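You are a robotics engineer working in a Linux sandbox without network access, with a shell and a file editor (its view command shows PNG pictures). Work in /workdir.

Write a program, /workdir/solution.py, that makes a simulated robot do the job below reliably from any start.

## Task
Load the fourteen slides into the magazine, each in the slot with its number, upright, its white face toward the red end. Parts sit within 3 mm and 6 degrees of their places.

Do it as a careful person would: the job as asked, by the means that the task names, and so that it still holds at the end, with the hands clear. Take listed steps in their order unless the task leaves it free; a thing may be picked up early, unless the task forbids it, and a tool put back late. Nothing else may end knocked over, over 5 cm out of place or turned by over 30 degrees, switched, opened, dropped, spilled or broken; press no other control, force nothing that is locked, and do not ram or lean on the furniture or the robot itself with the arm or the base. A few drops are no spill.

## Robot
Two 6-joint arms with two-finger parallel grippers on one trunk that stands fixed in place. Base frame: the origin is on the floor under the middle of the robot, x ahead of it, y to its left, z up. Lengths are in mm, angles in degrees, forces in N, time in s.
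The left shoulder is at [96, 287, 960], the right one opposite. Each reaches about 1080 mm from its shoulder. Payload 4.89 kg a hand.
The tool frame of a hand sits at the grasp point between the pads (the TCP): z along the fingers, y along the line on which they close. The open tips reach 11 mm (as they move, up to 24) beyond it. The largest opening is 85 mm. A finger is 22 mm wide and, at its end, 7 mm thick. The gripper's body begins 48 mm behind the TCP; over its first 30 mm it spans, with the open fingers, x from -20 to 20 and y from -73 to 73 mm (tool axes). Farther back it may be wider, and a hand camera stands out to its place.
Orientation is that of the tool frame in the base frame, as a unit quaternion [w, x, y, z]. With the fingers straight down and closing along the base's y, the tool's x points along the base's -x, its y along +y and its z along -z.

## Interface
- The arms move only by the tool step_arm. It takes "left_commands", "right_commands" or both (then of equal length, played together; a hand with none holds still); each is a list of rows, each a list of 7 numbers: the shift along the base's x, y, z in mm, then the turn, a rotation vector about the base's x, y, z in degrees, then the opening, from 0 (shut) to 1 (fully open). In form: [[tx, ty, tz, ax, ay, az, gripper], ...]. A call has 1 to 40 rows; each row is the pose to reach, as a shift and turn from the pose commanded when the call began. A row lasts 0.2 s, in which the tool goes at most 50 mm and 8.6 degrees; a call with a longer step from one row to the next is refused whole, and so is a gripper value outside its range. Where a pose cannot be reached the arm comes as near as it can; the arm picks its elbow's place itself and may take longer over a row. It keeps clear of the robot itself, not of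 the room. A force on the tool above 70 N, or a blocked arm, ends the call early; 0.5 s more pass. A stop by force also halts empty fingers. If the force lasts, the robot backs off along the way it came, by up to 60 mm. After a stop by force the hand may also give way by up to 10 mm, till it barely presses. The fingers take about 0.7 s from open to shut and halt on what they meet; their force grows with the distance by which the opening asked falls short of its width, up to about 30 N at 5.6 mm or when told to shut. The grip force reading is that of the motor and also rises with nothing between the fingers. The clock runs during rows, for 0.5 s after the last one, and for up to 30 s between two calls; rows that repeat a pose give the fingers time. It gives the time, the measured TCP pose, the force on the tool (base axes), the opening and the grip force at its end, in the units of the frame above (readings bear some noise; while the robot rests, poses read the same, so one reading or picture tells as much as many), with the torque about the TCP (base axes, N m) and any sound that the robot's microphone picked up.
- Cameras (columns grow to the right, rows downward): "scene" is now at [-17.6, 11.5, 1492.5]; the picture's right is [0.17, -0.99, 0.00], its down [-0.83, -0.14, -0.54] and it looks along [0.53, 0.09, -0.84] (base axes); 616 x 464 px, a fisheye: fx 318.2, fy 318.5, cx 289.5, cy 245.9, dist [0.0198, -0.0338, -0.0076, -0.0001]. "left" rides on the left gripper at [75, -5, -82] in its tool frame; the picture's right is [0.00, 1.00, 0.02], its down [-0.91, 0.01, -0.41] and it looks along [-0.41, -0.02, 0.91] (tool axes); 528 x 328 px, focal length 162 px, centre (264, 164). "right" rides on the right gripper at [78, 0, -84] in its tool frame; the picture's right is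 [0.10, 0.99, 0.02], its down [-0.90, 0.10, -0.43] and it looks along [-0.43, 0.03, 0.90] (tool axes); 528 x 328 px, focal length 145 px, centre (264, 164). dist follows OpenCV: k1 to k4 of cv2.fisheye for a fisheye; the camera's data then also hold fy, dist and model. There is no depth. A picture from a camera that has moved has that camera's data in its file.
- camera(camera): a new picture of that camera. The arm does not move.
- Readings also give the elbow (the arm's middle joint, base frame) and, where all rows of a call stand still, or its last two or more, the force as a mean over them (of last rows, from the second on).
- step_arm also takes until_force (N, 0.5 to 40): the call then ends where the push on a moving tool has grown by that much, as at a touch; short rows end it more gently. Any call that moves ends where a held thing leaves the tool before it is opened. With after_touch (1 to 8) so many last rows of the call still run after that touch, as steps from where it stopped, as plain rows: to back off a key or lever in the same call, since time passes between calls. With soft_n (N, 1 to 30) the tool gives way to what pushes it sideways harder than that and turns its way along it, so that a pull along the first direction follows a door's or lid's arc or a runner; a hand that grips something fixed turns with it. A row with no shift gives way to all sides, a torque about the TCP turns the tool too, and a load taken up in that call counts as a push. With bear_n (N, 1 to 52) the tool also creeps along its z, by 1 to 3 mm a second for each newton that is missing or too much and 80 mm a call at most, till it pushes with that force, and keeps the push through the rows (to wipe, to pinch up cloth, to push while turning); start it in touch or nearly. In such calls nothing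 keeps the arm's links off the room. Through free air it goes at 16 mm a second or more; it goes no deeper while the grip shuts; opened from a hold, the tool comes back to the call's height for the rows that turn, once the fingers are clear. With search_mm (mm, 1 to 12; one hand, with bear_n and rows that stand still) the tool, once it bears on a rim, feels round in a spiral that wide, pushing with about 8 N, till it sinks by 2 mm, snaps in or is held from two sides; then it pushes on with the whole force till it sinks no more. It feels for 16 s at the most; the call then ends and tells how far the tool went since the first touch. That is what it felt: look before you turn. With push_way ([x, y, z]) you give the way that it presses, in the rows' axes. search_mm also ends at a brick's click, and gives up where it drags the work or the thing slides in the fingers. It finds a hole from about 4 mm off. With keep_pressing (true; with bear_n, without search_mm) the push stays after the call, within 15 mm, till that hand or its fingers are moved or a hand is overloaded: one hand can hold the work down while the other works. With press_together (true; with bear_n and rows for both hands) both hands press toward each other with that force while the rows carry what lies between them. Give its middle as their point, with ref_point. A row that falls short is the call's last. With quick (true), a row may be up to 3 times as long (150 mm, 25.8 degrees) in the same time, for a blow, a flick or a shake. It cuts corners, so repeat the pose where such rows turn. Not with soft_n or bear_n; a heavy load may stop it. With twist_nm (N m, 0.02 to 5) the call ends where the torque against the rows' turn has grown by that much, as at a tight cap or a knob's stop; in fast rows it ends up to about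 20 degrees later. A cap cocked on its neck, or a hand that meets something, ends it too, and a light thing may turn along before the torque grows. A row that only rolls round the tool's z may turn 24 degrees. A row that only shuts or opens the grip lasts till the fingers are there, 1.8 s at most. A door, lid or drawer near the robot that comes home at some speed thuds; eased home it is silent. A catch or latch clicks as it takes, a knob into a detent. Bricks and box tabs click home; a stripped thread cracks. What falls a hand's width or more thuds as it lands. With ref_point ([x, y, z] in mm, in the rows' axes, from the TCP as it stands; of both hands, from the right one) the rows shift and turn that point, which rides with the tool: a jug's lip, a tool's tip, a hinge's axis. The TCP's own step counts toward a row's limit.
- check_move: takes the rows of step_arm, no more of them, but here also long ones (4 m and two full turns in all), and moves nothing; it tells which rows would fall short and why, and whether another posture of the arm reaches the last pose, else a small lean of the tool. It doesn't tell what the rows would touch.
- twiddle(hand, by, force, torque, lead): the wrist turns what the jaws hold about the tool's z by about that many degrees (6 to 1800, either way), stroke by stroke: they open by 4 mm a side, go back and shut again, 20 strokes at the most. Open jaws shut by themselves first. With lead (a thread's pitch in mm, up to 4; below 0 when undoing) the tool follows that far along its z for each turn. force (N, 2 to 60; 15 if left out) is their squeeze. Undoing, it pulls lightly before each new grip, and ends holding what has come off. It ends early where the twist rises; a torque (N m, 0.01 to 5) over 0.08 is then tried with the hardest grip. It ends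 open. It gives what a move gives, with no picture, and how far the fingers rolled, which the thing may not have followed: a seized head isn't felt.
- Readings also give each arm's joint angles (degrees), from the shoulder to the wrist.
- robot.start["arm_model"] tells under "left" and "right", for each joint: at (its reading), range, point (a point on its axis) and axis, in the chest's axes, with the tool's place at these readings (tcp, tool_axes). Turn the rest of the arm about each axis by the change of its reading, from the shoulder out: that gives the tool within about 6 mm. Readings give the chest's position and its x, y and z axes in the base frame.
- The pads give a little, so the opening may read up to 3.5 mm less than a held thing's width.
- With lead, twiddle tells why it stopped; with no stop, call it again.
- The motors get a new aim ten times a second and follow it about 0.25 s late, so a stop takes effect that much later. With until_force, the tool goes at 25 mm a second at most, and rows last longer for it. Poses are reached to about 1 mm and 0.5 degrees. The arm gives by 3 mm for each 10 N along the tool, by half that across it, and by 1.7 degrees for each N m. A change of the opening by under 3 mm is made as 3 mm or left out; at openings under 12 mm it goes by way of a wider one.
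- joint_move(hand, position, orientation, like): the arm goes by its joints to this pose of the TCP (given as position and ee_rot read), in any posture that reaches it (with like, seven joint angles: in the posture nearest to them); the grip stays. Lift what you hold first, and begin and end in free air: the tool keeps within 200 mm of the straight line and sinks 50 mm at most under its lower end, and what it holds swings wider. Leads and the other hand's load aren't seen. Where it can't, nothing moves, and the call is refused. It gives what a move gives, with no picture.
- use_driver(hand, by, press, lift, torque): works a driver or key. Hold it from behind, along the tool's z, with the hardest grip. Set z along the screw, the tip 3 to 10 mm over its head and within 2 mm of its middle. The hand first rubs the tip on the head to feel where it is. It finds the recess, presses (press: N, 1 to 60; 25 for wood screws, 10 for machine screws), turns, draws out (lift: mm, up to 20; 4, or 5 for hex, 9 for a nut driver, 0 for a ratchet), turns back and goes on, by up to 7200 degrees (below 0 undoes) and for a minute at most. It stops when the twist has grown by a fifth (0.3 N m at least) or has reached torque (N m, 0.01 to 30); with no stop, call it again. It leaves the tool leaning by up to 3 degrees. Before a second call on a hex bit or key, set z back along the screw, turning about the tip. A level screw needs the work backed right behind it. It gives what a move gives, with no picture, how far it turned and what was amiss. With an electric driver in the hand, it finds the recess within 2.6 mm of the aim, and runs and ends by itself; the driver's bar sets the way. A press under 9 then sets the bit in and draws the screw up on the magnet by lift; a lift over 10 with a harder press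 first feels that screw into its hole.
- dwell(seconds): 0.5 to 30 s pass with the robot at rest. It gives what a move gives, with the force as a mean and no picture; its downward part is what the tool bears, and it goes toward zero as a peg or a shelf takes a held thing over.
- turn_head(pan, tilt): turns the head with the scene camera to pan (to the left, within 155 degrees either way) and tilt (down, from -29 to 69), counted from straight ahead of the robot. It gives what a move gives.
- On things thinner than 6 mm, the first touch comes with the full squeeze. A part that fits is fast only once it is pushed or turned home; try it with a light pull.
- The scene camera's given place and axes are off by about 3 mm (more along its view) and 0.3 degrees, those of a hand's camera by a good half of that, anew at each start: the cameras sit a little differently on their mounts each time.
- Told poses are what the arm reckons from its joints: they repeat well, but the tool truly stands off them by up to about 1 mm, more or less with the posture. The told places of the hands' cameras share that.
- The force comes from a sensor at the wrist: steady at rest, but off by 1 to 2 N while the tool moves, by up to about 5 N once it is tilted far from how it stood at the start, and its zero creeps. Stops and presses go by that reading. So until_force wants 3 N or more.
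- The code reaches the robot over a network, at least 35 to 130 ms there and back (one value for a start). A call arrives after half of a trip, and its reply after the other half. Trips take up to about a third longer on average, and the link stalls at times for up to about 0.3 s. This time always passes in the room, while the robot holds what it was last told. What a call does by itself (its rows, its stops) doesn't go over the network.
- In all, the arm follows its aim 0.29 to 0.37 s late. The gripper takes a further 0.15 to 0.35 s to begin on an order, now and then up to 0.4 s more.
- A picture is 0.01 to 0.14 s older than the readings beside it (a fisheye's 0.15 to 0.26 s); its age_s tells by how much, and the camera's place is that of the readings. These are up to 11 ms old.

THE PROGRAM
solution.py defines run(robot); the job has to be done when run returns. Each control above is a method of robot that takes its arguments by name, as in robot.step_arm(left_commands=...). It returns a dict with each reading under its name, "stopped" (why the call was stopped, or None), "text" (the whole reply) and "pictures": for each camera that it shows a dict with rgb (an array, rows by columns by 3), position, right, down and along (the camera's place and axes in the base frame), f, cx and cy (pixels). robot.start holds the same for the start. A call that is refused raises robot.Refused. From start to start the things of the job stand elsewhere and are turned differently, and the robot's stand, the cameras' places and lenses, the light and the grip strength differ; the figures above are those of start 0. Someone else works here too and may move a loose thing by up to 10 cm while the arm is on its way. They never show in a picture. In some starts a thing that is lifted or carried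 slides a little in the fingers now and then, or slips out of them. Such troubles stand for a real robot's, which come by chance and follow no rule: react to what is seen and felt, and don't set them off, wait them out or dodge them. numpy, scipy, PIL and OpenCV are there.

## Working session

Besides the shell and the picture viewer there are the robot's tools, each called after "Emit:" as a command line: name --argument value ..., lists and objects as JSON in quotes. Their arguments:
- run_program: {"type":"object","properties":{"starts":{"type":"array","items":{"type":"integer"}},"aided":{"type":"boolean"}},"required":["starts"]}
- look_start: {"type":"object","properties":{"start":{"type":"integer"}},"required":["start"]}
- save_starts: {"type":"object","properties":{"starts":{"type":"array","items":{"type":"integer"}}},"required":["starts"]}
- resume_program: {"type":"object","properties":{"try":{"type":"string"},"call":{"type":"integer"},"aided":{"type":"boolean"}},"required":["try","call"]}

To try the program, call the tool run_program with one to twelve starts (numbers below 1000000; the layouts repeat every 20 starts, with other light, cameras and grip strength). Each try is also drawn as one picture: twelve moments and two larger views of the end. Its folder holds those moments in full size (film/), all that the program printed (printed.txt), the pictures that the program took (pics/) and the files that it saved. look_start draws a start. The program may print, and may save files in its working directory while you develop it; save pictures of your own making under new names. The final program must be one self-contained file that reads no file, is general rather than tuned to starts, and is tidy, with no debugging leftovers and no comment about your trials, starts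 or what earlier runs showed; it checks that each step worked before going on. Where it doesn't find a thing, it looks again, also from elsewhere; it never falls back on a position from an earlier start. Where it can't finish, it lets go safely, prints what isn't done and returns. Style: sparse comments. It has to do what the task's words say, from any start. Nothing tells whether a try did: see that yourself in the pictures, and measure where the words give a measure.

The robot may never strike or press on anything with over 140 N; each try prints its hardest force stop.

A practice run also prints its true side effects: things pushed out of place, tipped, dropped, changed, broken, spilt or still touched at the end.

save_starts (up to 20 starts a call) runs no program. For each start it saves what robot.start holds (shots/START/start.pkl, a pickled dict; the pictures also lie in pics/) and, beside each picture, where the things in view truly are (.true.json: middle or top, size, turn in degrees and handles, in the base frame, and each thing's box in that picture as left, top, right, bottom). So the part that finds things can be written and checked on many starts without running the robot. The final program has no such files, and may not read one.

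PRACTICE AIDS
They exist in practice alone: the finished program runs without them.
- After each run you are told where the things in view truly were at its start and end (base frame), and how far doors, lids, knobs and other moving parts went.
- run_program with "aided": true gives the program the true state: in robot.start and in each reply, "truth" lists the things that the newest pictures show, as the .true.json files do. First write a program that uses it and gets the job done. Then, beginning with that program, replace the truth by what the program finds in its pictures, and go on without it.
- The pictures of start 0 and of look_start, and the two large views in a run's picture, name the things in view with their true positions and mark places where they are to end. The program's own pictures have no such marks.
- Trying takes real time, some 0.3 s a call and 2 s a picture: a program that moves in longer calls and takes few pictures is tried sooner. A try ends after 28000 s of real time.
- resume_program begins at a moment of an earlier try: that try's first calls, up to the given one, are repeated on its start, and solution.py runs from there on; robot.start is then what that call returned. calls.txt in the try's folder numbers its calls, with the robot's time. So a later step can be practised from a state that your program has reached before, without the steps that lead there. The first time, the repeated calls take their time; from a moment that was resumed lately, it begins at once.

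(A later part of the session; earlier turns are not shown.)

View /workdir/m1.png

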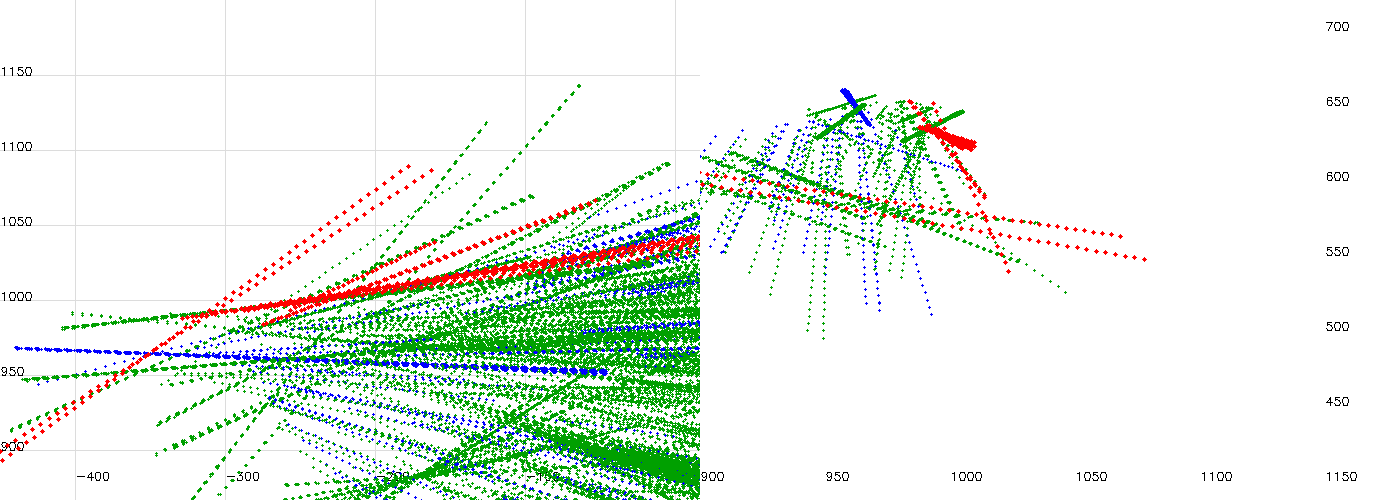

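```bash
cd /workdir && wc -l src/*.py && cat src/a_geom.py && cat src/b_vision.py
```

```text
  168 src/a_geom.py
  498 src/b_vision.py
  143 src/c_arm.py
  274 src/d_plan.py
  383 src/e_job.py
 1466 total
"""Load fourteen numbered slides into their slots of the magazine.

Poses are 4x4 matrices in the base frame (mm, degrees). A box is the matrix that maps the cube [-1, 1]^3 onto it.
Slide frame: x out of the white face, y along its width, z from the top edge to the bottom edge.
Magazine and stand frames: on the table under the middle, z up, x away from the red end or up the steps.
"""
from contextlib import contextmanager, suppress
from copy import copy
from functools import cached_property, partial
from itertools import product
from operator import itemgetter

import cv2
import numpy as np
from scipy.spatial.transform import Rotation

NUMBERS = range(1, 15)
SIDE, THICK = 50.0, 3.0
BAND = (1.5, 0.0, -18.5)
SLOT_PITCH, SLOT_FLOOR, WALL_TOP = 12.0, 11.0, 29.0
STEPS = np.array([0.0, 9.5, 22.0, 34.0])
CEILING, STANDOFF = 100.0, 100.0
IN_PLACE = 0.72
TABLE_RANGE = (690.0, 790.0)
FULL_OPENING, WIDE, NARROW, SQUEEZE = 85.0, 62.0, 56.0, 42.0
DOWN = np.diag([-1.0, 1.0, -1.0, 1.0])
FLIP = np.diag([-1.0, -1.0, 1.0, 1.0])
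SYMMETRIES = np.array([np.eye(4), FLIP, DOWN, FLIP @ DOWN])
NOTHING = np.empty((0, 4, 4))


class Trouble(Exception):
    """A step did not work out."""


# ---------------------------------------------------------------- geometry

def shift(x=0.0, y=0.0, z=0.0):
    T = np.eye(4)
    T[:3, 3] = x, y, z
    return T


def turn(axes, degrees):
    T = np.eye(4)
    T[:3, :3] = Rotation.from_euler(axes, degrees, degrees=True).as_matrix()
    return T


def nudge(step):
    """Poses from shifts and rotation vectors, shape (..., 6)."""
    step = np.asarray(step, float)
    flat = step.reshape(-1, 6)
    T = np.tile(np.eye(4), (len(flat), 1, 1))
    T[:, :3, :3] = Rotation.from_rotvec(flat[:, 3:], degrees=True).as_matrix()
    T[:, :3, 3] = flat[:, :3]
    return T.reshape(step.shape[:-1] + (4, 4))


def difference(A, B):
    """Shift and rotation vector, in base axes, that lead from A to B."""
    spin = Rotation.from_matrix(B[:3, :3] @ A[:3, :3].T).as_rotvec(degrees=True)
    return np.r_[B[:3, 3] - A[:3, 3], spin]


def advance(T, step):
    return shift(*T[:3, 3]) @ nudge(step) @ shift(*-T[:3, 3]) @ T


def apply(T, points):
    return np.asarray(points, float) @ T[:3, :3].T + T[:3, 3]


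def inv(T):
    return np.linalg.inv(T)


def length(v):
    return np.linalg.norm(v, axis=-1)


def unit(v):
    return v / np.maximum(length(v), 1e-9)[..., None]


def distance(A, B):
    return length((A - B)[..., :3, 3])


def within(pose, place, radius):
    return length(pose[:2, 3] - place[:2]) < radius


def bearing(v):
    return np.degrees(np.arctan2(v[1], v[0]))


def angle(u, v):
    return np.degrees(np.arccos(np.clip(unit(np.asarray(u, float)) @ unit(np.asarray(v, float)), -1, 1)))


def boxes(*limits):
    return np.array([shift(*np.mean(box, 1)) @ np.diag([*np.ptp(box, axis=1) / 2, 1]) for box in limits])


def joined(groups):
    return np.concatenate([NOTHING, *groups])


def lowest(solids):
    return solids[..., 2, 3] - abs(solids[..., 2, :3]).sum(-1)


def gap(first, second):
    """A lower bound of the distance between two sets of boxes; negative where they overlap."""
    a, b = np.broadcast_arrays(first[:, None, :3, :3].swapaxes(-1, -2), second[None, :, :3, :3].swapaxes(-1, -2))
    crossed = np.cross(unit(a)[..., :, None, :], unit(b)[..., None, :, :]).reshape(a.shape[:2] + (9, 3))
    axes = unit(np.concatenate([a, b, crossed + 1e-6], 2))
    apart = abs(axes @ (first[:, None, :3, 3:] - second[None, :, :3, 3:]))[..., 0]
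    extent = abs(axes @ np.concatenate([a, b], 2).swapaxes(-1, -2)).sum(-1)
    return (apart - extent).max(-1).min()


def first_hit(eye, rays, solids):
    """At which multiple of each ray it enters a box."""
    hits = np.full(len(rays), np.inf)
    for inverse in inv(solids):
        start, pace = apply(inverse, eye)[:, None], 1 / (inverse[:3, :3] @ rays.T + 1e-12)
        near, far = (-start * pace - abs(pace)).max(0), (-start * pace + abs(pace)).min(0)
        hits = np.where(far > np.maximum(near, 0), np.minimum(hits, near), hits)
    return hits


def tip_reach(opening):
    """How far the fingertips stand beyond the TCP; they swing on 57 mm links."""
    return np.sqrt(57.15 ** 2 - (opening / 2 - 4.9) ** 2) - 32.0


def gripper_boxes(opening):
    """Pads (2), finger backs (2), linkage, body, wrist and camera in the tool frame."""
    y, tip = opening / 2, tip_reach(opening)
    pads = [[(-11, 11), (s * y, s * (y + 7)), (tip - 40, tip)] for s in (-1, 1)]
    backs = [[(-8, 8), (s * (y + 7), s * (y + 12)), (tip - 40, tip - 8)] for s in (-1, 1)]
    return boxes(*pads, *backs,
                 [(-20, 20), (-y - 32, y + 32), (-85, tip - 40)],
                 [(-39, 39), (-45, 45), (-142, -78)],
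                 [(-45, 45), (-45, 45), (-295, -142)],
                 [(39, 100), (-25, 25), (-118, -72)])


TIP = tip_reach(SIDE)
PADS = gripper_boxes(SIDE)[:2]
SLIDE_BOX = boxes([(-THICK / 2, THICK / 2), (-SIDE / 2, SIDE / 2), (-SIDE / 2, SIDE / 2)])
WINDOW_BOX = boxes([(-2, 2), (-20, 20), (-14, 14)])
MAGAZINE_BOXES = boxes([(-96.5, 96.5), (-43.5, 43.5), (0, 7.8)],
                       [(-88, 88), (-28.8, 28.8), (0, 28.8)],
                       [(-85, 85), (-26, 26), (0, 32)],
                       [(-94.7, -88.6), (-28.7, 28.7), (0, 32.4)])
DIVIDERS = boxes(*[[(x - 3, x + 3), (-28, 28), (0, 28)] for x in SLOT_PITCH * np.arange(-7, 8)])
MAGAZINE_SPACE = boxes([(-96.5, 96.5), (-43.5, 43.5), (WALL_TOP, CEILING)])
STAND_BOXES = boxes([(-85, 85), (-115, 115), (0, 9)],
                    *[[(x - 7, x + 7), (-115, 115), (9, top)] for x, top in ((-65, 20), (0, 32), (65, 44))])


def slot_pose(magazine, number):
    return magazine @ shift((number - 7.5) * SLOT_PITCH, 0, SLOT_FLOOR + SIDE / 2) @ DOWN



# ---------------------------------------------------------------- outlines

class Outline:
    """A thing's edges in short pieces, each with the normals of the two faces that meet there."""

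    def __init__(self, solids, piece, edges):
        self.solids = solids
        pieces = []
        for start, end, faces in edges:
            cuts = np.linspace(start, end, int(np.ceil(length(end - start) / piece)) + 1)
            pieces += [((a + b) / 2, (b - a) * 0.4, faces) for a, b in zip(cuts, cuts[1:])]
        self.middles, self.halves, self.faces = map(np.array, zip(*pieces))
        self.ways = np.eye(3)[abs(self.halves).argmax(1)]


def box_edges(*limits):
    """The edges of a box; each face's normal is as long as that face is wide."""
    edges, sizes = [], np.ptp(limits, axis=1)
    for along, i, j in product(range(3), (0, 1), (0, 1)):
        u, v = (along + 1) % 3, (along + 2) % 3
        ends, faces = np.zeros((2, 3)), np.zeros((2, 3))
        ends[:, along], ends[:, u], ends[:, v] = limits[along], limits[u][i], limits[v][j]
        faces[0, u], faces[1, v] = (2 * i - 1) * sizes[v], (2 * j - 1) * sizes[u]
        if sizes[along] > 10:
            edges.append((*ends, faces))
    return edges


def top_edges(sides, *limits):
    return [edge for edge in box_edges(*limits) if np.sign(edge[2].sum(0)).tolist() in [[*side, 1] for side in sides]]


def print_edges(normal, *limits):
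    """The edges of a rectangle that is printed on a face."""
    return [(a, b, [normal, normal]) for a, b, faces in box_edges(*limits) if faces.sum(0) @ normal > 0]


LINE = Outline(NOTHING, 6, [(np.array([0, -15, 0]), np.array([0, 15, 0]), [(12, 0, 0)] * 2)])
SLIDE = Outline(SLIDE_BOX @ np.diag([0.9, 0.99, 0.99, 1]), 13,
                box_edges((-1.5, 1.5), (-25, 25), (-25, 25))
                + print_edges((12, 0, 0), (1.5, 1.5), (-18, 18), (-12, 12))
                + print_edges((-12, 0, 0), (-1.5, -1.5), (-18, 18), (-12, 12)))
MAGAZINE = Outline(MAGAZINE_BOXES, 9,
                   top_edges([(-1, 0), (1, 0), (0, 1)], (-96.7, 96.7), (-43.7, 43.7), (0, 8))
                   + top_edges([(-1, 0), (1, 0)], (-94.9, -88.4), (-28.9, 28.9), (8, 32.6))
                   + top_edges([(0, -1), (0, 1)], (-88, 88), (-29, 29), (8, WALL_TOP))
                   + print_edges((0, 0, 10), (-84.4, 84.4), (-43.2, -30.3), (8.4, 8.4)))
STAND = Outline(STAND_BOXES @ np.diag([0.99, 0.99, 0.99, 1]), 25,
                [edge for box in STAND_BOXES
                 for edge in top_edges([(-1, 0), (1, 0), (0, -1), (0, 1)], *apply(box, [[-1] * 3, [1] * 3]).T)])


# ---------------------------------------------------------------- pictures

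class View:
    """A picture with its camera."""

    def __init__(self, picture, mount_error=np.eye(4)):
        self.rgb = picture["rgb"].astype(np.float32)
        self.size = np.array(self.rgb.shape[1::-1])
        told = shift(*picture["position"])
        told[:3, :3] = Rotation.from_matrix(np.transpose([picture[k] for k in ("right", "down", "along")])).as_matrix()
        self.pose = told @ mount_error
        self.focal = np.array([picture["f"], picture.get("fy", picture["f"])])
        self.centre = np.array([picture["cx"], picture["cy"]]) - 0.5
        self.fisheye = picture.get("dist")
        self.depth = np.pad(np.full(self.size[::-1] - 6, np.inf), 3, constant_values=-np.inf)

    @property
    def eye(self):
        return self.pose[:3, 3]

    def project(self, points):
        local = (points - self.eye) @ self.pose[:3, :3]
        flat = local[..., :2] / np.maximum(local[..., 2:], 1.0)
        if self.fisheye is not None:
            radius = length(flat)[..., None]
            flat = unit(flat) * np.arctan(radius) * np.polyval([*self.fisheye[::-1], 1], np.arctan(radius) ** 2)
        return self.centre + self.focal * flat

    def rays(self, pixels):
        flat = (pixels - self.centre) / self.focal
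        return flat @ self.pose[:3, :2].T + self.pose[:3, 2]

    def colours(self, pixels):
        grid = pixels.reshape(len(pixels), -1, 2).astype(np.float32)
        colours = cv2.remap(self.rgb, grid, None, cv2.INTER_CUBIC, borderMode=cv2.BORDER_REPLICATE)
        return colours.reshape(pixels.shape[:-1] + (3,))

    def relative_to(self, frame):
        view = copy(self)
        view.pose = inv(frame) @ self.pose
        return view

    def among(self, solids):
        """This view, knowing that these boxes hide what lies behind them."""
        view = copy(self)
        view.depth = self.depth.copy()
        for box in solids:
            corners = self.project(apply(box, list(product((-1, 1), repeat=3))))
            (left, top), (right, bottom) = np.clip([corners.min(0), corners.max(0) + 1], 0, self.size).astype(int)
            part = view.depth[top:bottom, left:right]
            rays = self.rays(np.mgrid[top:bottom, left:right][::-1].reshape(2, -1).T)
            np.minimum(part, first_hit(self.eye, rays, box[None]).reshape(part.shape), out=part)
        return view

    def beside(self, slides):
        """This view, blind where it shows the windows of these slides."""
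        plain = self.among(joined(pose @ SLIDE_BOX for pose in slides))
        view = plain.among(joined(pose @ WINDOW_BOX for pose in slides))
        view.depth[view.depth < plain.depth] = -np.inf
        return view

    def shows(self, points):
        cells = np.clip(self.project(points) + 0.5, 0, self.size - 1).astype(int)
        return (points - self.eye) @ self.pose[:3, 2] < self.depth[cells[..., 1], cells[..., 0]] + 1.5

    @cached_property
    def doubled(self):
        """The picture at twice its size, with its shadows lifted."""
        lifted = 16 * np.sqrt(cv2.GaussianBlur(self.rgb, (0, 0), 0.5))
        return cv2.resize(lifted, None, fx=2, fy=2, interpolation=cv2.INTER_CUBIC)

    @cached_property
    def edge_distances(self):
        """For each of twelve directions, the distance to the nearest edge running that way, in tenths of a pixel."""
        mixed = self.doubled @ np.float32([[0.33, 0.35, 0.2], [0.33, -0.35, 0.2], [0.33, 0, -0.4]])
        across, down = (cv2.Sobel(mixed, cv2.CV_32F, *order) for order in ((1, 0), (0, 1)))
        strongest = np.hypot(across, down).argmax(-1)[..., None]
        across, down = (np.take_along_axis(slope, strongest, -1)[..., 0] for slope in (across, down))
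        floor = max(9.0, 3.2 * np.median(np.hypot(across, down)))
        edges = cv2.Canny(np.int16(8 * across), np.int16(8 * down), 6 * floor, 10 * floor, L2gradient=True) > 0
        way = np.arctan2(across, -down)
        maps = [cv2.distanceTransform(np.uint8(~edges | (abs(np.sin(way - k * np.pi / 12)) > 0.3)), cv2.DIST_L2, 3)
                for k in range(12)]
        return np.uint8(np.minimum(maps, 50) * 5)

    def agreement(self, outline, poses, tolerance):
        """For many poses: the outline's length that lies on edges, and its whole length, by the thing's axes."""
        axes = poses[:, :3, :3].swapaxes(1, 2)
        middles = outline.middles @ axes + poses[:, None, :3, 3]
        pixels = self.project(middles)
        runs = self.project(middles + outline.halves @ axes) - pixels
        toward = unit((axes @ (self.eye - poses[:, :3, 3])[..., None])[..., 0])
        facing = np.maximum(toward @ outline.faces[:, 0].T, toward @ outline.faces[:, 1].T) > 1.5
        shown = self.shows(middles)
        weights = np.minimum(length(runs), 6) * facing * np.where(shown, 1, 0.3)
        cells = np.clip(2 * pixels + 1, 0, 2 * self.size - 1).astype(int)
        ways = np.round(np.arctan2(runs[..., 1], runs[..., 0]) * 12 / np.pi).astype(int) % 12
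        misses = self.edge_distances[ways, cells[..., 1], cells[..., 0]] / (10 * tolerance)
        matched = np.where(shown, 1 / (1 + misses ** 4), 0.5)
        return np.array([weights * matched @ outline.ways, weights @ outline.ways])

    def sight(self, outline, pose, reach):
        """The outline's visible pieces; for each, the nearest edge point, its normal and whether there is one."""
        middles, halves = apply(pose, outline.middles), outline.halves @ pose[:3, :3].T
        toward = apply(inv(pose), self.eye) - outline.middles
        widths = (outline.faces @ toward[..., None])[..., 0] * self.focal[0] / length(toward)[:, None] ** 2
        first, last = self.project(middles - halves), self.project(middles + halves)
        seen = (widths.max(1) > 1) & self.shows(middles - halves) & self.shows(middles + halves)
        seen &= (length(last - first) > 2) & (first_hit(self.eye, middles - self.eye, pose @ outline.solids) > 1)
        if not seen.any():
            return seen, np.empty((0, 2)), np.empty((0, 2)), np.empty(0, bool)
        normals = unit(last - first)[seen] @ [[0, 1], [-1, 0]]
        offsets = np.arange(-reach - 1, reach + 1.01, 0.25)
        lines = np.linspace(first[seen], last[seen], 8, axis=1)
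        profiles = self.colours(lines[:, :, None] + normals[:, None, None] * offsets[:, None]).mean(1)
        slopes = length(profiles[:, 6:] - profiles[:, :-6]) / np.sqrt(profiles.mean((1, 2)) + 10)[:, None]
        before, peaks, after = slopes[:, :-2], slopes[:, 1:-1], slopes[:, 2:]
< truncated lines 346-390 >
...r sight in sights])
    return balance(trust / (1 + (misses(state + change) / 1.3) ** 4) @ ways, ways.sum(0)), state + change


def fit(outline, pose, views, slack):
    """Lays an outline on the edges near it. Gives the share of it that was found, and its pose."""
    state = np.zeros(6)
    for reach in (2.5, 1.75, 1.5):
        sights = [view.sight(outline, advance(pose, state * slack), reach) for view in views]
        share, state = adjust(outline, views, sights, lambda s: [advance(pose, s * slack)] * len(views), state, reach)
    return share, advance(pose, state * slack)


def track(outline, pose, views, slack):
    """Finds a thing that is off by about the slack, given for each of the six coordinates."""
    rough = polish(partial(score, outline, views), pose, slack, count=400)[1]
    starts = [pose] + [rough @ shift(x) for x in (0, -3, 3, -6, 6)]
    return max((fit(outline, start, views, slack) for start in starts), key=itemgetter(0))


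def calibrate(magazine, views):
    """The magazine's pose and the camera's mounting error that explain all views together."""
    def unpack(values):
        return advance(magazine, values[:6] * (5, 5, 0.3, 0, 0, 3)), nudge(values[6:] * (2, 2, 3, 0.2, 0.2, 0.2))

    def placings(values):
        pose, mount = unpack(values)
        return [view.pose @ inv(view.pose @ mount) @ pose for view in views]

    poses = [track(MAGAZINE, magazine, [view], (4, 4, 2, 0, 0, 1))[1] for view in views]
    state = np.zeros(12)
    for reach in (8.0, 2.0, 1.5, 1.5):
        sights = [view.sight(MAGAZINE, pose, min(reach, 2)) for view, pose in zip(views, poses)]
        share, state = adjust(MAGAZINE, views, sights, placings, state, reach)
        poses = placings(state)
    return share, *unpack(state)


# ---------------------------------------------------------------- finding

def best_apart(scores, poses, count, radius, degrees=180.0):
    """The best poses, leaving out those that are like a better one."""
    order, chosen = np.argsort(-scores), []
    while len(order) and len(chosen) < count:
        chosen.append(poses[order[0]])
        near = distance(poses[order], chosen[-1]) < radius
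        alike = (poses[order, :3, :3] * chosen[-1][:3, :3]).sum(1).min(1) >= np.cos(np.radians(degrees)) - 1e-6
        order = order[~(near & alike)]
    return chosen


def redness(view, points):
    colours = view.colours(view.project(points)) / (np.median(view.rgb, axis=(0, 1)) + 1)
    return (colours[..., 0] - colours[..., 1:].max(-1)) / (colours[..., 0] + 0.5) * view.shows(points)


def table_grid(height, step):
    return np.mgrid[300:1150:step, -600:700:step, height:height + 0.5][..., 0].transpose(1, 2, 0)


def find_stands(view, table):
    """Tries the stand's outline wherever the picture is full of edges."""
    grid = table_grid(table, 10)
    pixels = view.project(grid + (0, 0, 20))
    cells = np.clip(2 * pixels + 1, 0, 2 * view.size - 1).astype(int)
    busy = np.float32((view.edge_distances.min(0)[cells[..., 1], cells[..., 0]] < 25) & view.shows(grid))
    places = grid.reshape(-1, 3)[np.argsort(-cv2.blur(busy, (15, 15)).ravel())[:1500]]
    poses = nudge([(*place, 0, 0, yaw) for place in places for yaw in range(0, 360, 8)])
    rate = partial(score, STAND, [view])
    seeds = best_apart(rate(poses, 2.5), poses, 24, 30, 20)
    scores, poses = map(np.array, zip(*[polish(rate, seed, (6, 6, 0, 0, 0, 3)) for seed in seeds]))
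    return best_apart(scores[scores > 0.55], poses[scores > 0.55], 2, 170)


def find_magazine(views, table, stands):
    """Tries the magazine's outline at every turn about the reddest spots. Gives its score and pose."""
    turns = np.array([turn("z", yaw) @ shift(90, 0, -32) for yaw in range(0, 360, 3)])
    grid = table_grid(table + 32, 3)
    red = np.sum([cv2.blur(redness(view, grid), (3, 3)) for view in views], axis=0).ravel()
    reddest = np.argsort(-red)[:2000]
    spots = best_apart(red[reddest], nudge(np.pad(grid.reshape(-1, 3)[reddest], [(0, 0), (0, 3)])), 80, 5)
    poses = joined(spot @ turns for spot in spots)
    for stand in stands:
        poses = poses[(abs(apply(inv(stand), poses[:, :3, 3])[:, :2]) > (110, 140)).any(1)]
    rate = partial(score, MAGAZINE, views)
    seeds = best_apart(rate(poses, 3.0), poses, 10, 8, 20)
    return max((polish(rate, seed, (5, 5, 0, 0, 0, 2)) for seed in seeds), key=itemgetter(0), default=(0.0, None))


def find_table_edge(view, middle):
    """A frame on the table's front edge before the middle of the work, with x toward it."""
    def contrast(frame):
        points = apply(frame, np.mgrid[-4:5:8, -400:401:10, :1].T[0])
        light = np.log(view.colours(view.project(points)).mean(-1).clip(0) + 10)
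        return (np.diff(light)[:, 0].clip(-0.5, 0.5) * view.shows(points).all(1)).sum()

    frames = (shift(*middle) @ turn("z", yaw) @ shift(-x) for yaw in range(-16, 17) for x in range(300, 520, 4))
    return max(frames, key=contrast)


def straight_edges(views, table, centre, radius):
    """Lines of about a slide's size that the views agree on, as poses with y along them, and their lengths."""
    heights = table + np.mgrid[2:92:2.5, -10:11:10].reshape(2, -1).T @ [[1, 1], [1, -1]]
    found = []
    for view in views:
        lines = cv2.createLineSegmentDetector().detect(np.uint8(view.doubled.mean(-1).clip(0, 255)))[0]
        rays = view.rays(np.reshape([] if lines is None else lines, (-1, 2, 2)) / 2 - 0.25)
        rays = rays[(rays[..., 2] < -0.2).all(1)]
        ends = view.eye + rays[:, None] * ((heights - view.eye[2]) / rays[:, None, :, 2])[..., None]
        middles, runs = ends.mean(2), ends[:, :, 1] - ends[:, :, 0]
        likely = (length(runs) > 27) & (length(runs) < 57) & (length(middles[..., :2] - centre[:2]) < radius)
        likely &= (heights > table - 3).all(1)
        poses = np.tile(np.eye(4), likely.shape + (1, 1))
        level = unit(np.cross((0, 0, 1), runs))
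        poses[..., :3, :] = np.stack([np.cross(unit(runs), level), unit(runs), level, middles], axis=-1)
        scores = np.zeros(likely.shape)
        scores[likely] = score(LINE, views, poses[likely], 1.3)
        scores -= 0.01 * np.minimum(abs(length(runs) - 48), abs(length(runs) - 35))
        for line, ranking in enumerate(np.argsort(-scores)[:, :3]):
            found += [(poses[line, k], length(runs[line, k])) for k in ranking if scores[line, k] > 0.45]
    return found


def likeness(views, poses, credit=0.0):
    """How far each pose shows a plain frame round a coloured window. What is hidden counts with the credit."""
    frame = [(y, z) for y in (-21.5, 21.5) for z in (-18, -8, 0, 8, 18)] + list(product((-12, 12), (-18.5, 18.5)))
    spots = np.array(frame + list(product((-13, 0, 13), (-8, 0, 8))))
    border, window = np.split(np.arange(len(spots)), [len(frame)])
    agreed = shown = 0.0
    for view in views:
        slant = (poses[:, :3, 0] * unit(view.eye - poses[:, :3, 3])).sum(1, keepdims=True)
        middles = poses[:, :3, 3] + poses[:, :3, 0] * np.sign(slant) * THICK / 2
        points = middles[:, None] + spots @ poses[:, :3, 1:3].swapaxes(1, 2)
        cells = np.clip(2 * view.project(points) + 1, 0, 2 * view.size - 1).astype(int)
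        colours = np.log(view.doubled[cells[..., 1], cells[..., 0]].clip(0) + 30)
        visible = view.shows(points)
        ranked = np.sort(np.where(visible[..., None], colours, 9)[:, border], axis=1)
        colours -= ranked[np.arange(len(poses)), visible[:, border].sum(1) // 2, None]
        light = colours.mean(2)
        tint = length(colours - light[..., None])
        alike = 1 / (1 + ((light / 0.06) ** 2 + (tint / 0.05) ** 2) ** 2)
        weights = visible * np.clip(4 * abs(slant) - 0.6, 0, 1)
        cues = (alike, border), (1 - alike, window), (tint / 0.04, window)
        agreed += np.array([(weights * cue)[:, part].mean(1) for cue, part in cues])
        shown += np.array([weights[:, part].mean(1) for _, part in cues])
    hidden = np.maximum(0.45 * len(views) - shown, 0)
    return np.minimum((agreed + credit * hidden) / (shown + hidden), 1).prod(0)


def slide_rating(views, poses, tolerance, credit=0.0):
    return score(SLIDE, views, poses, tolerance) * np.sqrt(likeness(views, poses, credit))


def levelled(pose):
    """The pose turned so that the axis nearest to the vertical is vertical."""
    axis = pose[:3, abs(pose[2, :3]).argmax()]
    plumb = (0, 0, np.sign(axis[2]))
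    return advance(pose, [0, 0, 0, *unit(np.cross(axis, plumb)) * angle(axis, plumb)])


def refine_slide(pose, views, credit=0.0):
    """The slide's rating and exact pose. One that seems about upright or flat is taken to be so."""
    rate = partial(slide_rating, views, credit=credit)
    results = [(1.0, fit(SLIDE, pose, views, (2, 2, 2, 4, 4, 4))[1])]
    if abs(pose[2, :3]).max() > 0.93:
        start = polish(rate, levelled(pose), (2, 2, 2, 0, 0, 3), (1.5, 1.2, 1.0), 80)[1]
        results.append((1.12, fit(SLIDE, start, views, (2, 2, 2, 0, 0, 3))[1]))
    return max(((bonus * rate(pose[None], 1.0)[0], pose) for bonus, pose in results), key=itemgetter(0))


def find_slides(views, table, centre, radius, solids, proof_needed):
    """Slides in any pose near a place: each straight edge is tried as one of a slide's."""
    rolls = np.array([turn("y", roll) for roll in range(0, 360, 15)])
    poses = []
    for edge, size in straight_edges(views, table, centre, radius):
        spare = (SIDE - size) / 2
        poses += [edge @ rolls @ shift(0, along, SIDE / 2) @ turn("x", quarter)
                  for along in ((0,) if spare < 3 else (-spare, spare)) for quarter in (0, 90)]
        if size < 40:
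            poses.append(edge @ rolls @ shift(z=12))
    poses = joined(poses)
    poses = poses[lowest(poses @ SLIDE_BOX) > table - 6]
    for solid in solids:
        inner = np.array([(0, y, z, 1) for y in (-15, 0, 15) for z in (-11, 11)])
        poses = poses[(abs((inv(solid) @ poses @ inner.T)[:, :3]).max(1) > 1).all(1)]
    poses = poses[likeness(views, poses) > 0.35]
    rate = partial(slide_rating, views)
    seeds = best_apart(rate(poses, 2.0), poses, 90, 12, 35)
    polished = [polish(rate, seed, (2, 2, 2, 4, 4, 4), (2.0, 1.5, 1.2, 1.0), 80) for seed in seeds]
    polished.sort(key=itemgetter(0), reverse=True)
    found = []
    for _, pose in sorted((refine_slide(pose, views) for _, pose in polished[:36]), key=itemgetter(0), reverse=True):
        if any(distance(pose, other) < 8 or gap(pose @ SLIDE_BOX, other @ SLIDE_BOX) < -2 for other in found):
            continue
        if within(pose, centre, radius) and slide_rating(views, pose[None], 1.0)[0] > proof_needed(pose, found):
            found.append(pose)
            views = [view.beside([pose]) for view in views]
    return found


def find_hold(hold, views):
    """The rating and pose of a held slide, which may have slid or swung between the pads."""
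    x, z, swing = np.mgrid[-6:7:2, -5:9, -60:61:2].reshape(3, -1)
    guesses = shift(z=TIP - 4) @ nudge(np.transpose([x, 0 * x, z, 0 * x, swing, 0 * x])) @ shift(z=4 - TIP) @ hold
    guesses = joined([guesses, guesses @ turn("x", 90)])
    odds = np.exp(-0.06 * abs(x) - 0.02 * abs(z) - 0.05 * np.sqrt(abs(swing).clip(0, 9)))
    best = guesses[(slide_rating(views, guesses, 1.0) * np.r_[odds, 0.9 * odds]).argmax()]
    hold = fit(SLIDE, best, views, (0.6, 0.4, 0.7, 0.5, 1, 0.5))[1]
    return slide_rating(views, hold[None], 1.0)[0], hold


# ---------------------------------------------------------------- reading

# The digits 0 to 9 as bitmaps of 16 by 20 cells of half a millimetre.
FONT = (
    "03c00ff01ff83c383838383c381c781c781c781c781c781c781c381c383c38383c381ff00fe007c0",
    "01c007c00fc03fc031c001c001c001c001c001c001c001c001c001c001c001c001c03ffe3ffe3ffc",
    "07e01ff83ff83c3c781c101c001c003c007800f801f003e007800f001e003c003c007ffc7ffe7ffc",
    "07c01ff03ff87878703800380038003800f003e003e000f80038003c001c703c783c3ff83ff00fc0",
    "007000f801f801f803f8073806380e380c381838383830387038fffefffe7ffe0038003800380030",
    "3ffc3ffc3ff838003800380078007bf07ff87ffc783c001c001e001e001e783c787c3ff83ff00fe0",
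    "03e00ff00ff81c3c3c103800380038c03bf83ff83c3c381c381c381c381c381c1c3c1ff80ff003c0",
    "3ffe3ffe3ffe001e001c003c0038007000f000e001e001c003c003c0078007800780078007800700",
    "07e01ff81ffc3c3c381c381c381c3c381ff80ff01ff83c3c381c781e781e381e381c3e7c1ff807e0",
    "03c00ff01ff83c3c381c781c781e781e381e3c3e1ffe1ffe079c001c001c081c3c381ff81ff007c0",
)


def number_image(number):
    image = np.zeros((24, 44), np.float32)
    for k, digit in enumerate(str(number)):
        glyph = np.unpackbits(np.frombuffer(bytes.fromhex(FONT[int(digit)]), np.uint8)).reshape(20, 16)
        left = 14 + 16 * (k - (len(str(number)) - 1) / 2)
        image += cv2.warpAffine(np.float32(glyph), np.float32([[1, 0, left], [0, 1, 2]]), (44, 24))
    return image


def pattern(images):
    """Images as unit vectors, rid of the smooth shading along their rows."""
    shading = np.linalg.qr(np.vander(np.linspace(-1, 1, images.shape[-1]), 2))[0]
    return unit((images - images @ shading @ shading.T).reshape(-1, images.shape[-2] * images.shape[-1]))


def read_band(view, pose):
    """How well each number correlates with the band above the slide's window."""
    z, y = np.mgrid[-28.25:-8.5:0.25, -12.25:12.5:0.25]
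    pixels = view.project(apply(pose, np.dstack([0 * y + THICK / 2, -y, z])))
    band = -view.colours(pixels).mean(2)
    cuts = pattern(np.lib.stride_tricks.sliding_window_view(band, (47, 87))[..., ::2, ::2])
    cell = [2 * length(np.diff(pixels, axis=axis)).mean() for axis in (1, 0)]
    return np.max([(cuts @ pattern(np.array([
        cv2.GaussianBlur(number_image(n), (0, 0), blur / cell[0], sigmaY=blur / cell[1], borderType=cv2.BORDER_CONSTANT)
        for n in NUMBERS])).T).max(0) for blur in (0.5, 0.7, 0.95, 1.25)], axis=0)


def facing(eye, pose):
    """The cosine of the angle at which the white face is seen."""
    return unit(eye - apply(pose, BAND)) @ pose[:3, 0]


class Slide:
    """A slide's pose, the views that it rests on, and the evidence for each number."""

    def __init__(self, pose, views):
        self.pose, self.views = pose, views
        self.evidence = np.zeros(len(NUMBERS))

    def read(self, view, pose):
        """Takes in what the view shows of the number. Gives the pose, turned to agree with the print."""
        for turned in pose @ SYMMETRIES:
            if facing(view.eye, turned) > 0.4 and view.shows(apply(turned, BAND)):
                match = read_band(view, turned)
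                if match.max() > 0.8:
                    self.evidence -= np.log(1 - match.clip(0) ** 2)
                    return turned
        return pose

    def number(self, seated):
        """The number, once it stands out from all others."""
        merits = self.evidence - 0.7 * np.isin(NUMBERS, list(seated))
        second, first = np.argsort(merits)[-2:]
        return NUMBERS[first] if self.evidence.any() and merits[first] - merits[second] > 0.5 else None
```

```bash
cd /workdir && cat src/c_arm.py
```

```text
# ---------------------------------------------------------------- arms

class Arm:
    UPPER, FORE, OFFSET, WRIST, HAND = 425.0, 392.0, 134.0, 100.0, 242.0

    def __init__(self, name, start):
        self.name = name
        self.side = 1 if name == "left" else -1
        self.base = np.add(start["arm_model"][name]["point"][0], start["chest position"])
        self.home = shift(*self.base + (410, -self.side * 110, 210)) @ DOWN
        self.mount_error = np.eye(4)
        self.held = None
        self.read(start)
        self.aim = self.pose
        self.opening = min(self.width, FULL_OPENING)
        self.told_mount = inv(self.pose) @ View(start["pictures"][name]).pose

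    def read(self, reply):
        w, x, y, z = reply[self.name + "_ee_rot"]
        self.pose = shift(*reply[self.name + "_position"])
        self.pose[:3, :3] = Rotation.from_quat([x, y, z, w]).as_matrix()
        self.width = reply[self.name + "_width"]
        self.force = np.array(reply[self.name + "_ft_force"])

    def posture(self, tool):
        """Heading and the wrist's pitch, roll and spin; the elbow's bend; the forearm's end."""
        wrist = apply(tool, [0, 0, -self.HAND])
        way = wrist - self.base
        heading = bearing(way) + self.side * np.degrees(np.arcsin(min(1, self.OFFSET / length(way[:2]))))
        local = turn("z", -heading) @ tool @ DOWN
        pitch, roll, spin = Rotation.from_matrix(local[:3, :3]).as_euler("YXZ", degrees=True)
        end = wrist + apply(turn("ZY", [heading, pitch]), [-self.WRIST, self.side * self.OFFSET, 0])
        cosine = (length(end - self.base) ** 2 - self.UPPER ** 2 - self.FORE ** 2) / (2 * self.UPPER * self.FORE)
        return np.array([heading, pitch, roll, spin]), np.degrees(np.arccos(np.clip(cosine, -1, 1))), end

    def reaches(self, tool, table):
        (_, pitch, roll, spin), elbow, end = self.posture(tool)
        return (16 < elbow < 143 and -95 < pitch < 55 and abs(roll) < 54 and abs(spin) < 172
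                and min(end[2], apply(tool, [0, 0, -self.HAND])[2]) > table + 150)

    def solids(self, tool):
        """Boxes round the gripper and the wrist's links."""
        (heading, pitch, _, _), _, end = self.posture(tool)
        inward = -self.side * self.OFFSET
        links = boxes([(-45, 45), (self.side * 55, inward), (-45, 45)],
                      [(-58, self.WRIST), (inward - 45, inward + 45), (-45, 45)])
        return joined([tool @ gripper_boxes(self.width if self.held is not None else self.opening),
                       shift(*end) @ turn("ZY", [heading, pitch]) @ links])

    def glide(self, start, goal, speed):
        """Row poses along a straight line, turning the way that the wrist's range allows."""
        first, last = self.posture(start)[0], self.posture(goal)[0]
        count = max(1, int(np.ceil(length(goal[:3, 3] - start[:3, 3]) / speed)))
        while True:
            poses = []
            for t in np.linspace(0, 1, count + 1):
                heading, *wrist = first + t * (last - first)
                place = start[:3, 3] + t * (goal[:3, 3] - start[:3, 3])
                poses.append(shift(*place) @ turn("z", heading) @ turn("YXZ", wrist) @ DOWN)
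            widest = max(length(difference(a, b)[3:]) for a, b in zip(poses, poses[1:]))
            if widest <= 8.2:
                return poses[1:]
            count = int(np.ceil(count * widest / 8.1))

    def path(self, goals, speed):
        poses = [self.aim]
        for goal in goals:
            poses += self.glide(poses[-1], goal, speed)
        return poses[1:]

    def rows(self, poses):
        return [[*difference(self.aim, pose).tolist(), self.opening / FULL_OPENING] for pose in poses]


class Rig:
    """Moves the arms, takes pictures and checks each move's outcome."""

    def __init__(self, robot):
        self.robot = robot
        self.arms = [Arm(name, robot.start) for name in ("left", "right")]
        self.busy = self.arms[0]

    def other(self, arm):
        return self.arms[arm is self.arms[0]]

    def keep_apart(self, paths, count):
        least = min(-1.0, gap(*[arm.solids(arm.aim) for arm in self.arms]) - 0.5)
        for row in range(count):
            if gap(*[arm.solids(paths[arm][row] if arm in paths else arm.aim) for arm in self.arms]) < least:
                raise Trouble("the arms would meet")

    def play(self, paths, **options):
        """Runs the row poses of one or both arms. Tells whether a touch ended them."""
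        count = max(map(len, paths.values()))
        paths = {arm: poses + poses[-1:] * (count - len(poses)) for arm, poses in paths.items()}
        self.keep_apart(paths, count)
        for first in range(0, count, 40):
            part = {arm: poses[first:first + 40] for arm, poses in paths.items()}
            commands = {arm.name + "_commands": arm.rows(poses) for arm, poses in part.items()}
            try:
                reply = self.robot.step_arm(**commands, **options)
            except self.robot.Refused as refusal:
                raise Trouble(f"a move was refused: {refusal}")
            stopped, short = reply["stopped"] or "", False
            for arm in self.arms:
                arm.read(reply)
            for arm, poses in part.items():
                error = difference(poses[-1], arm.pose)
                short |= length(error) > 8
                arm.aim = arm.pose if stopped or length(error) > 8 else advance(poses[-1], error / 2)
            for arm in self.arms:
                if arm.held is not None and (arm.width < SIDE - 4.5 or arm in part and "left the tool" in stopped):
                    arm.held, self.busy = None, arm
                    raise Trouble(f"the slide slipped out of the {arm.name} hand")
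            if "as was asked" in stopped:
                return True
            if stopped or short:
                raise Trouble(stopped or "the arm fell short of its goal")
        return False

    def move(self, arm, *goals, speed=45.0):
        self.play({arm: arm.path([*goals, goals[-1]], speed)})

    def move_both(self, goals, speed=45.0):
        self.play({arm: arm.path([*poses, poses[-1]], speed) for arm, poses in goals.items()})

    def feel(self, arm, *goals):
        """Moves gently; tells whether something was touched on the way."""
        return self.play({arm: arm.path(goals, 5.0)}, until_force=5.0)

    def ease(self, arm, *goals):
        if self.feel(arm, *goals):
            raise Trouble(f"something is in the way of the {arm.name} hand")

    def grip(self, arm, opening):
        arm.opening = opening
        self.move(arm, arm.aim)

    def look(self, arm):
        picture = self.robot.camera(camera=arm.name)["pictures"][arm.name]
        return View(picture, arm.mount_error).among(arm.pose @ gripper_boxes(arm.width)[:5])
```

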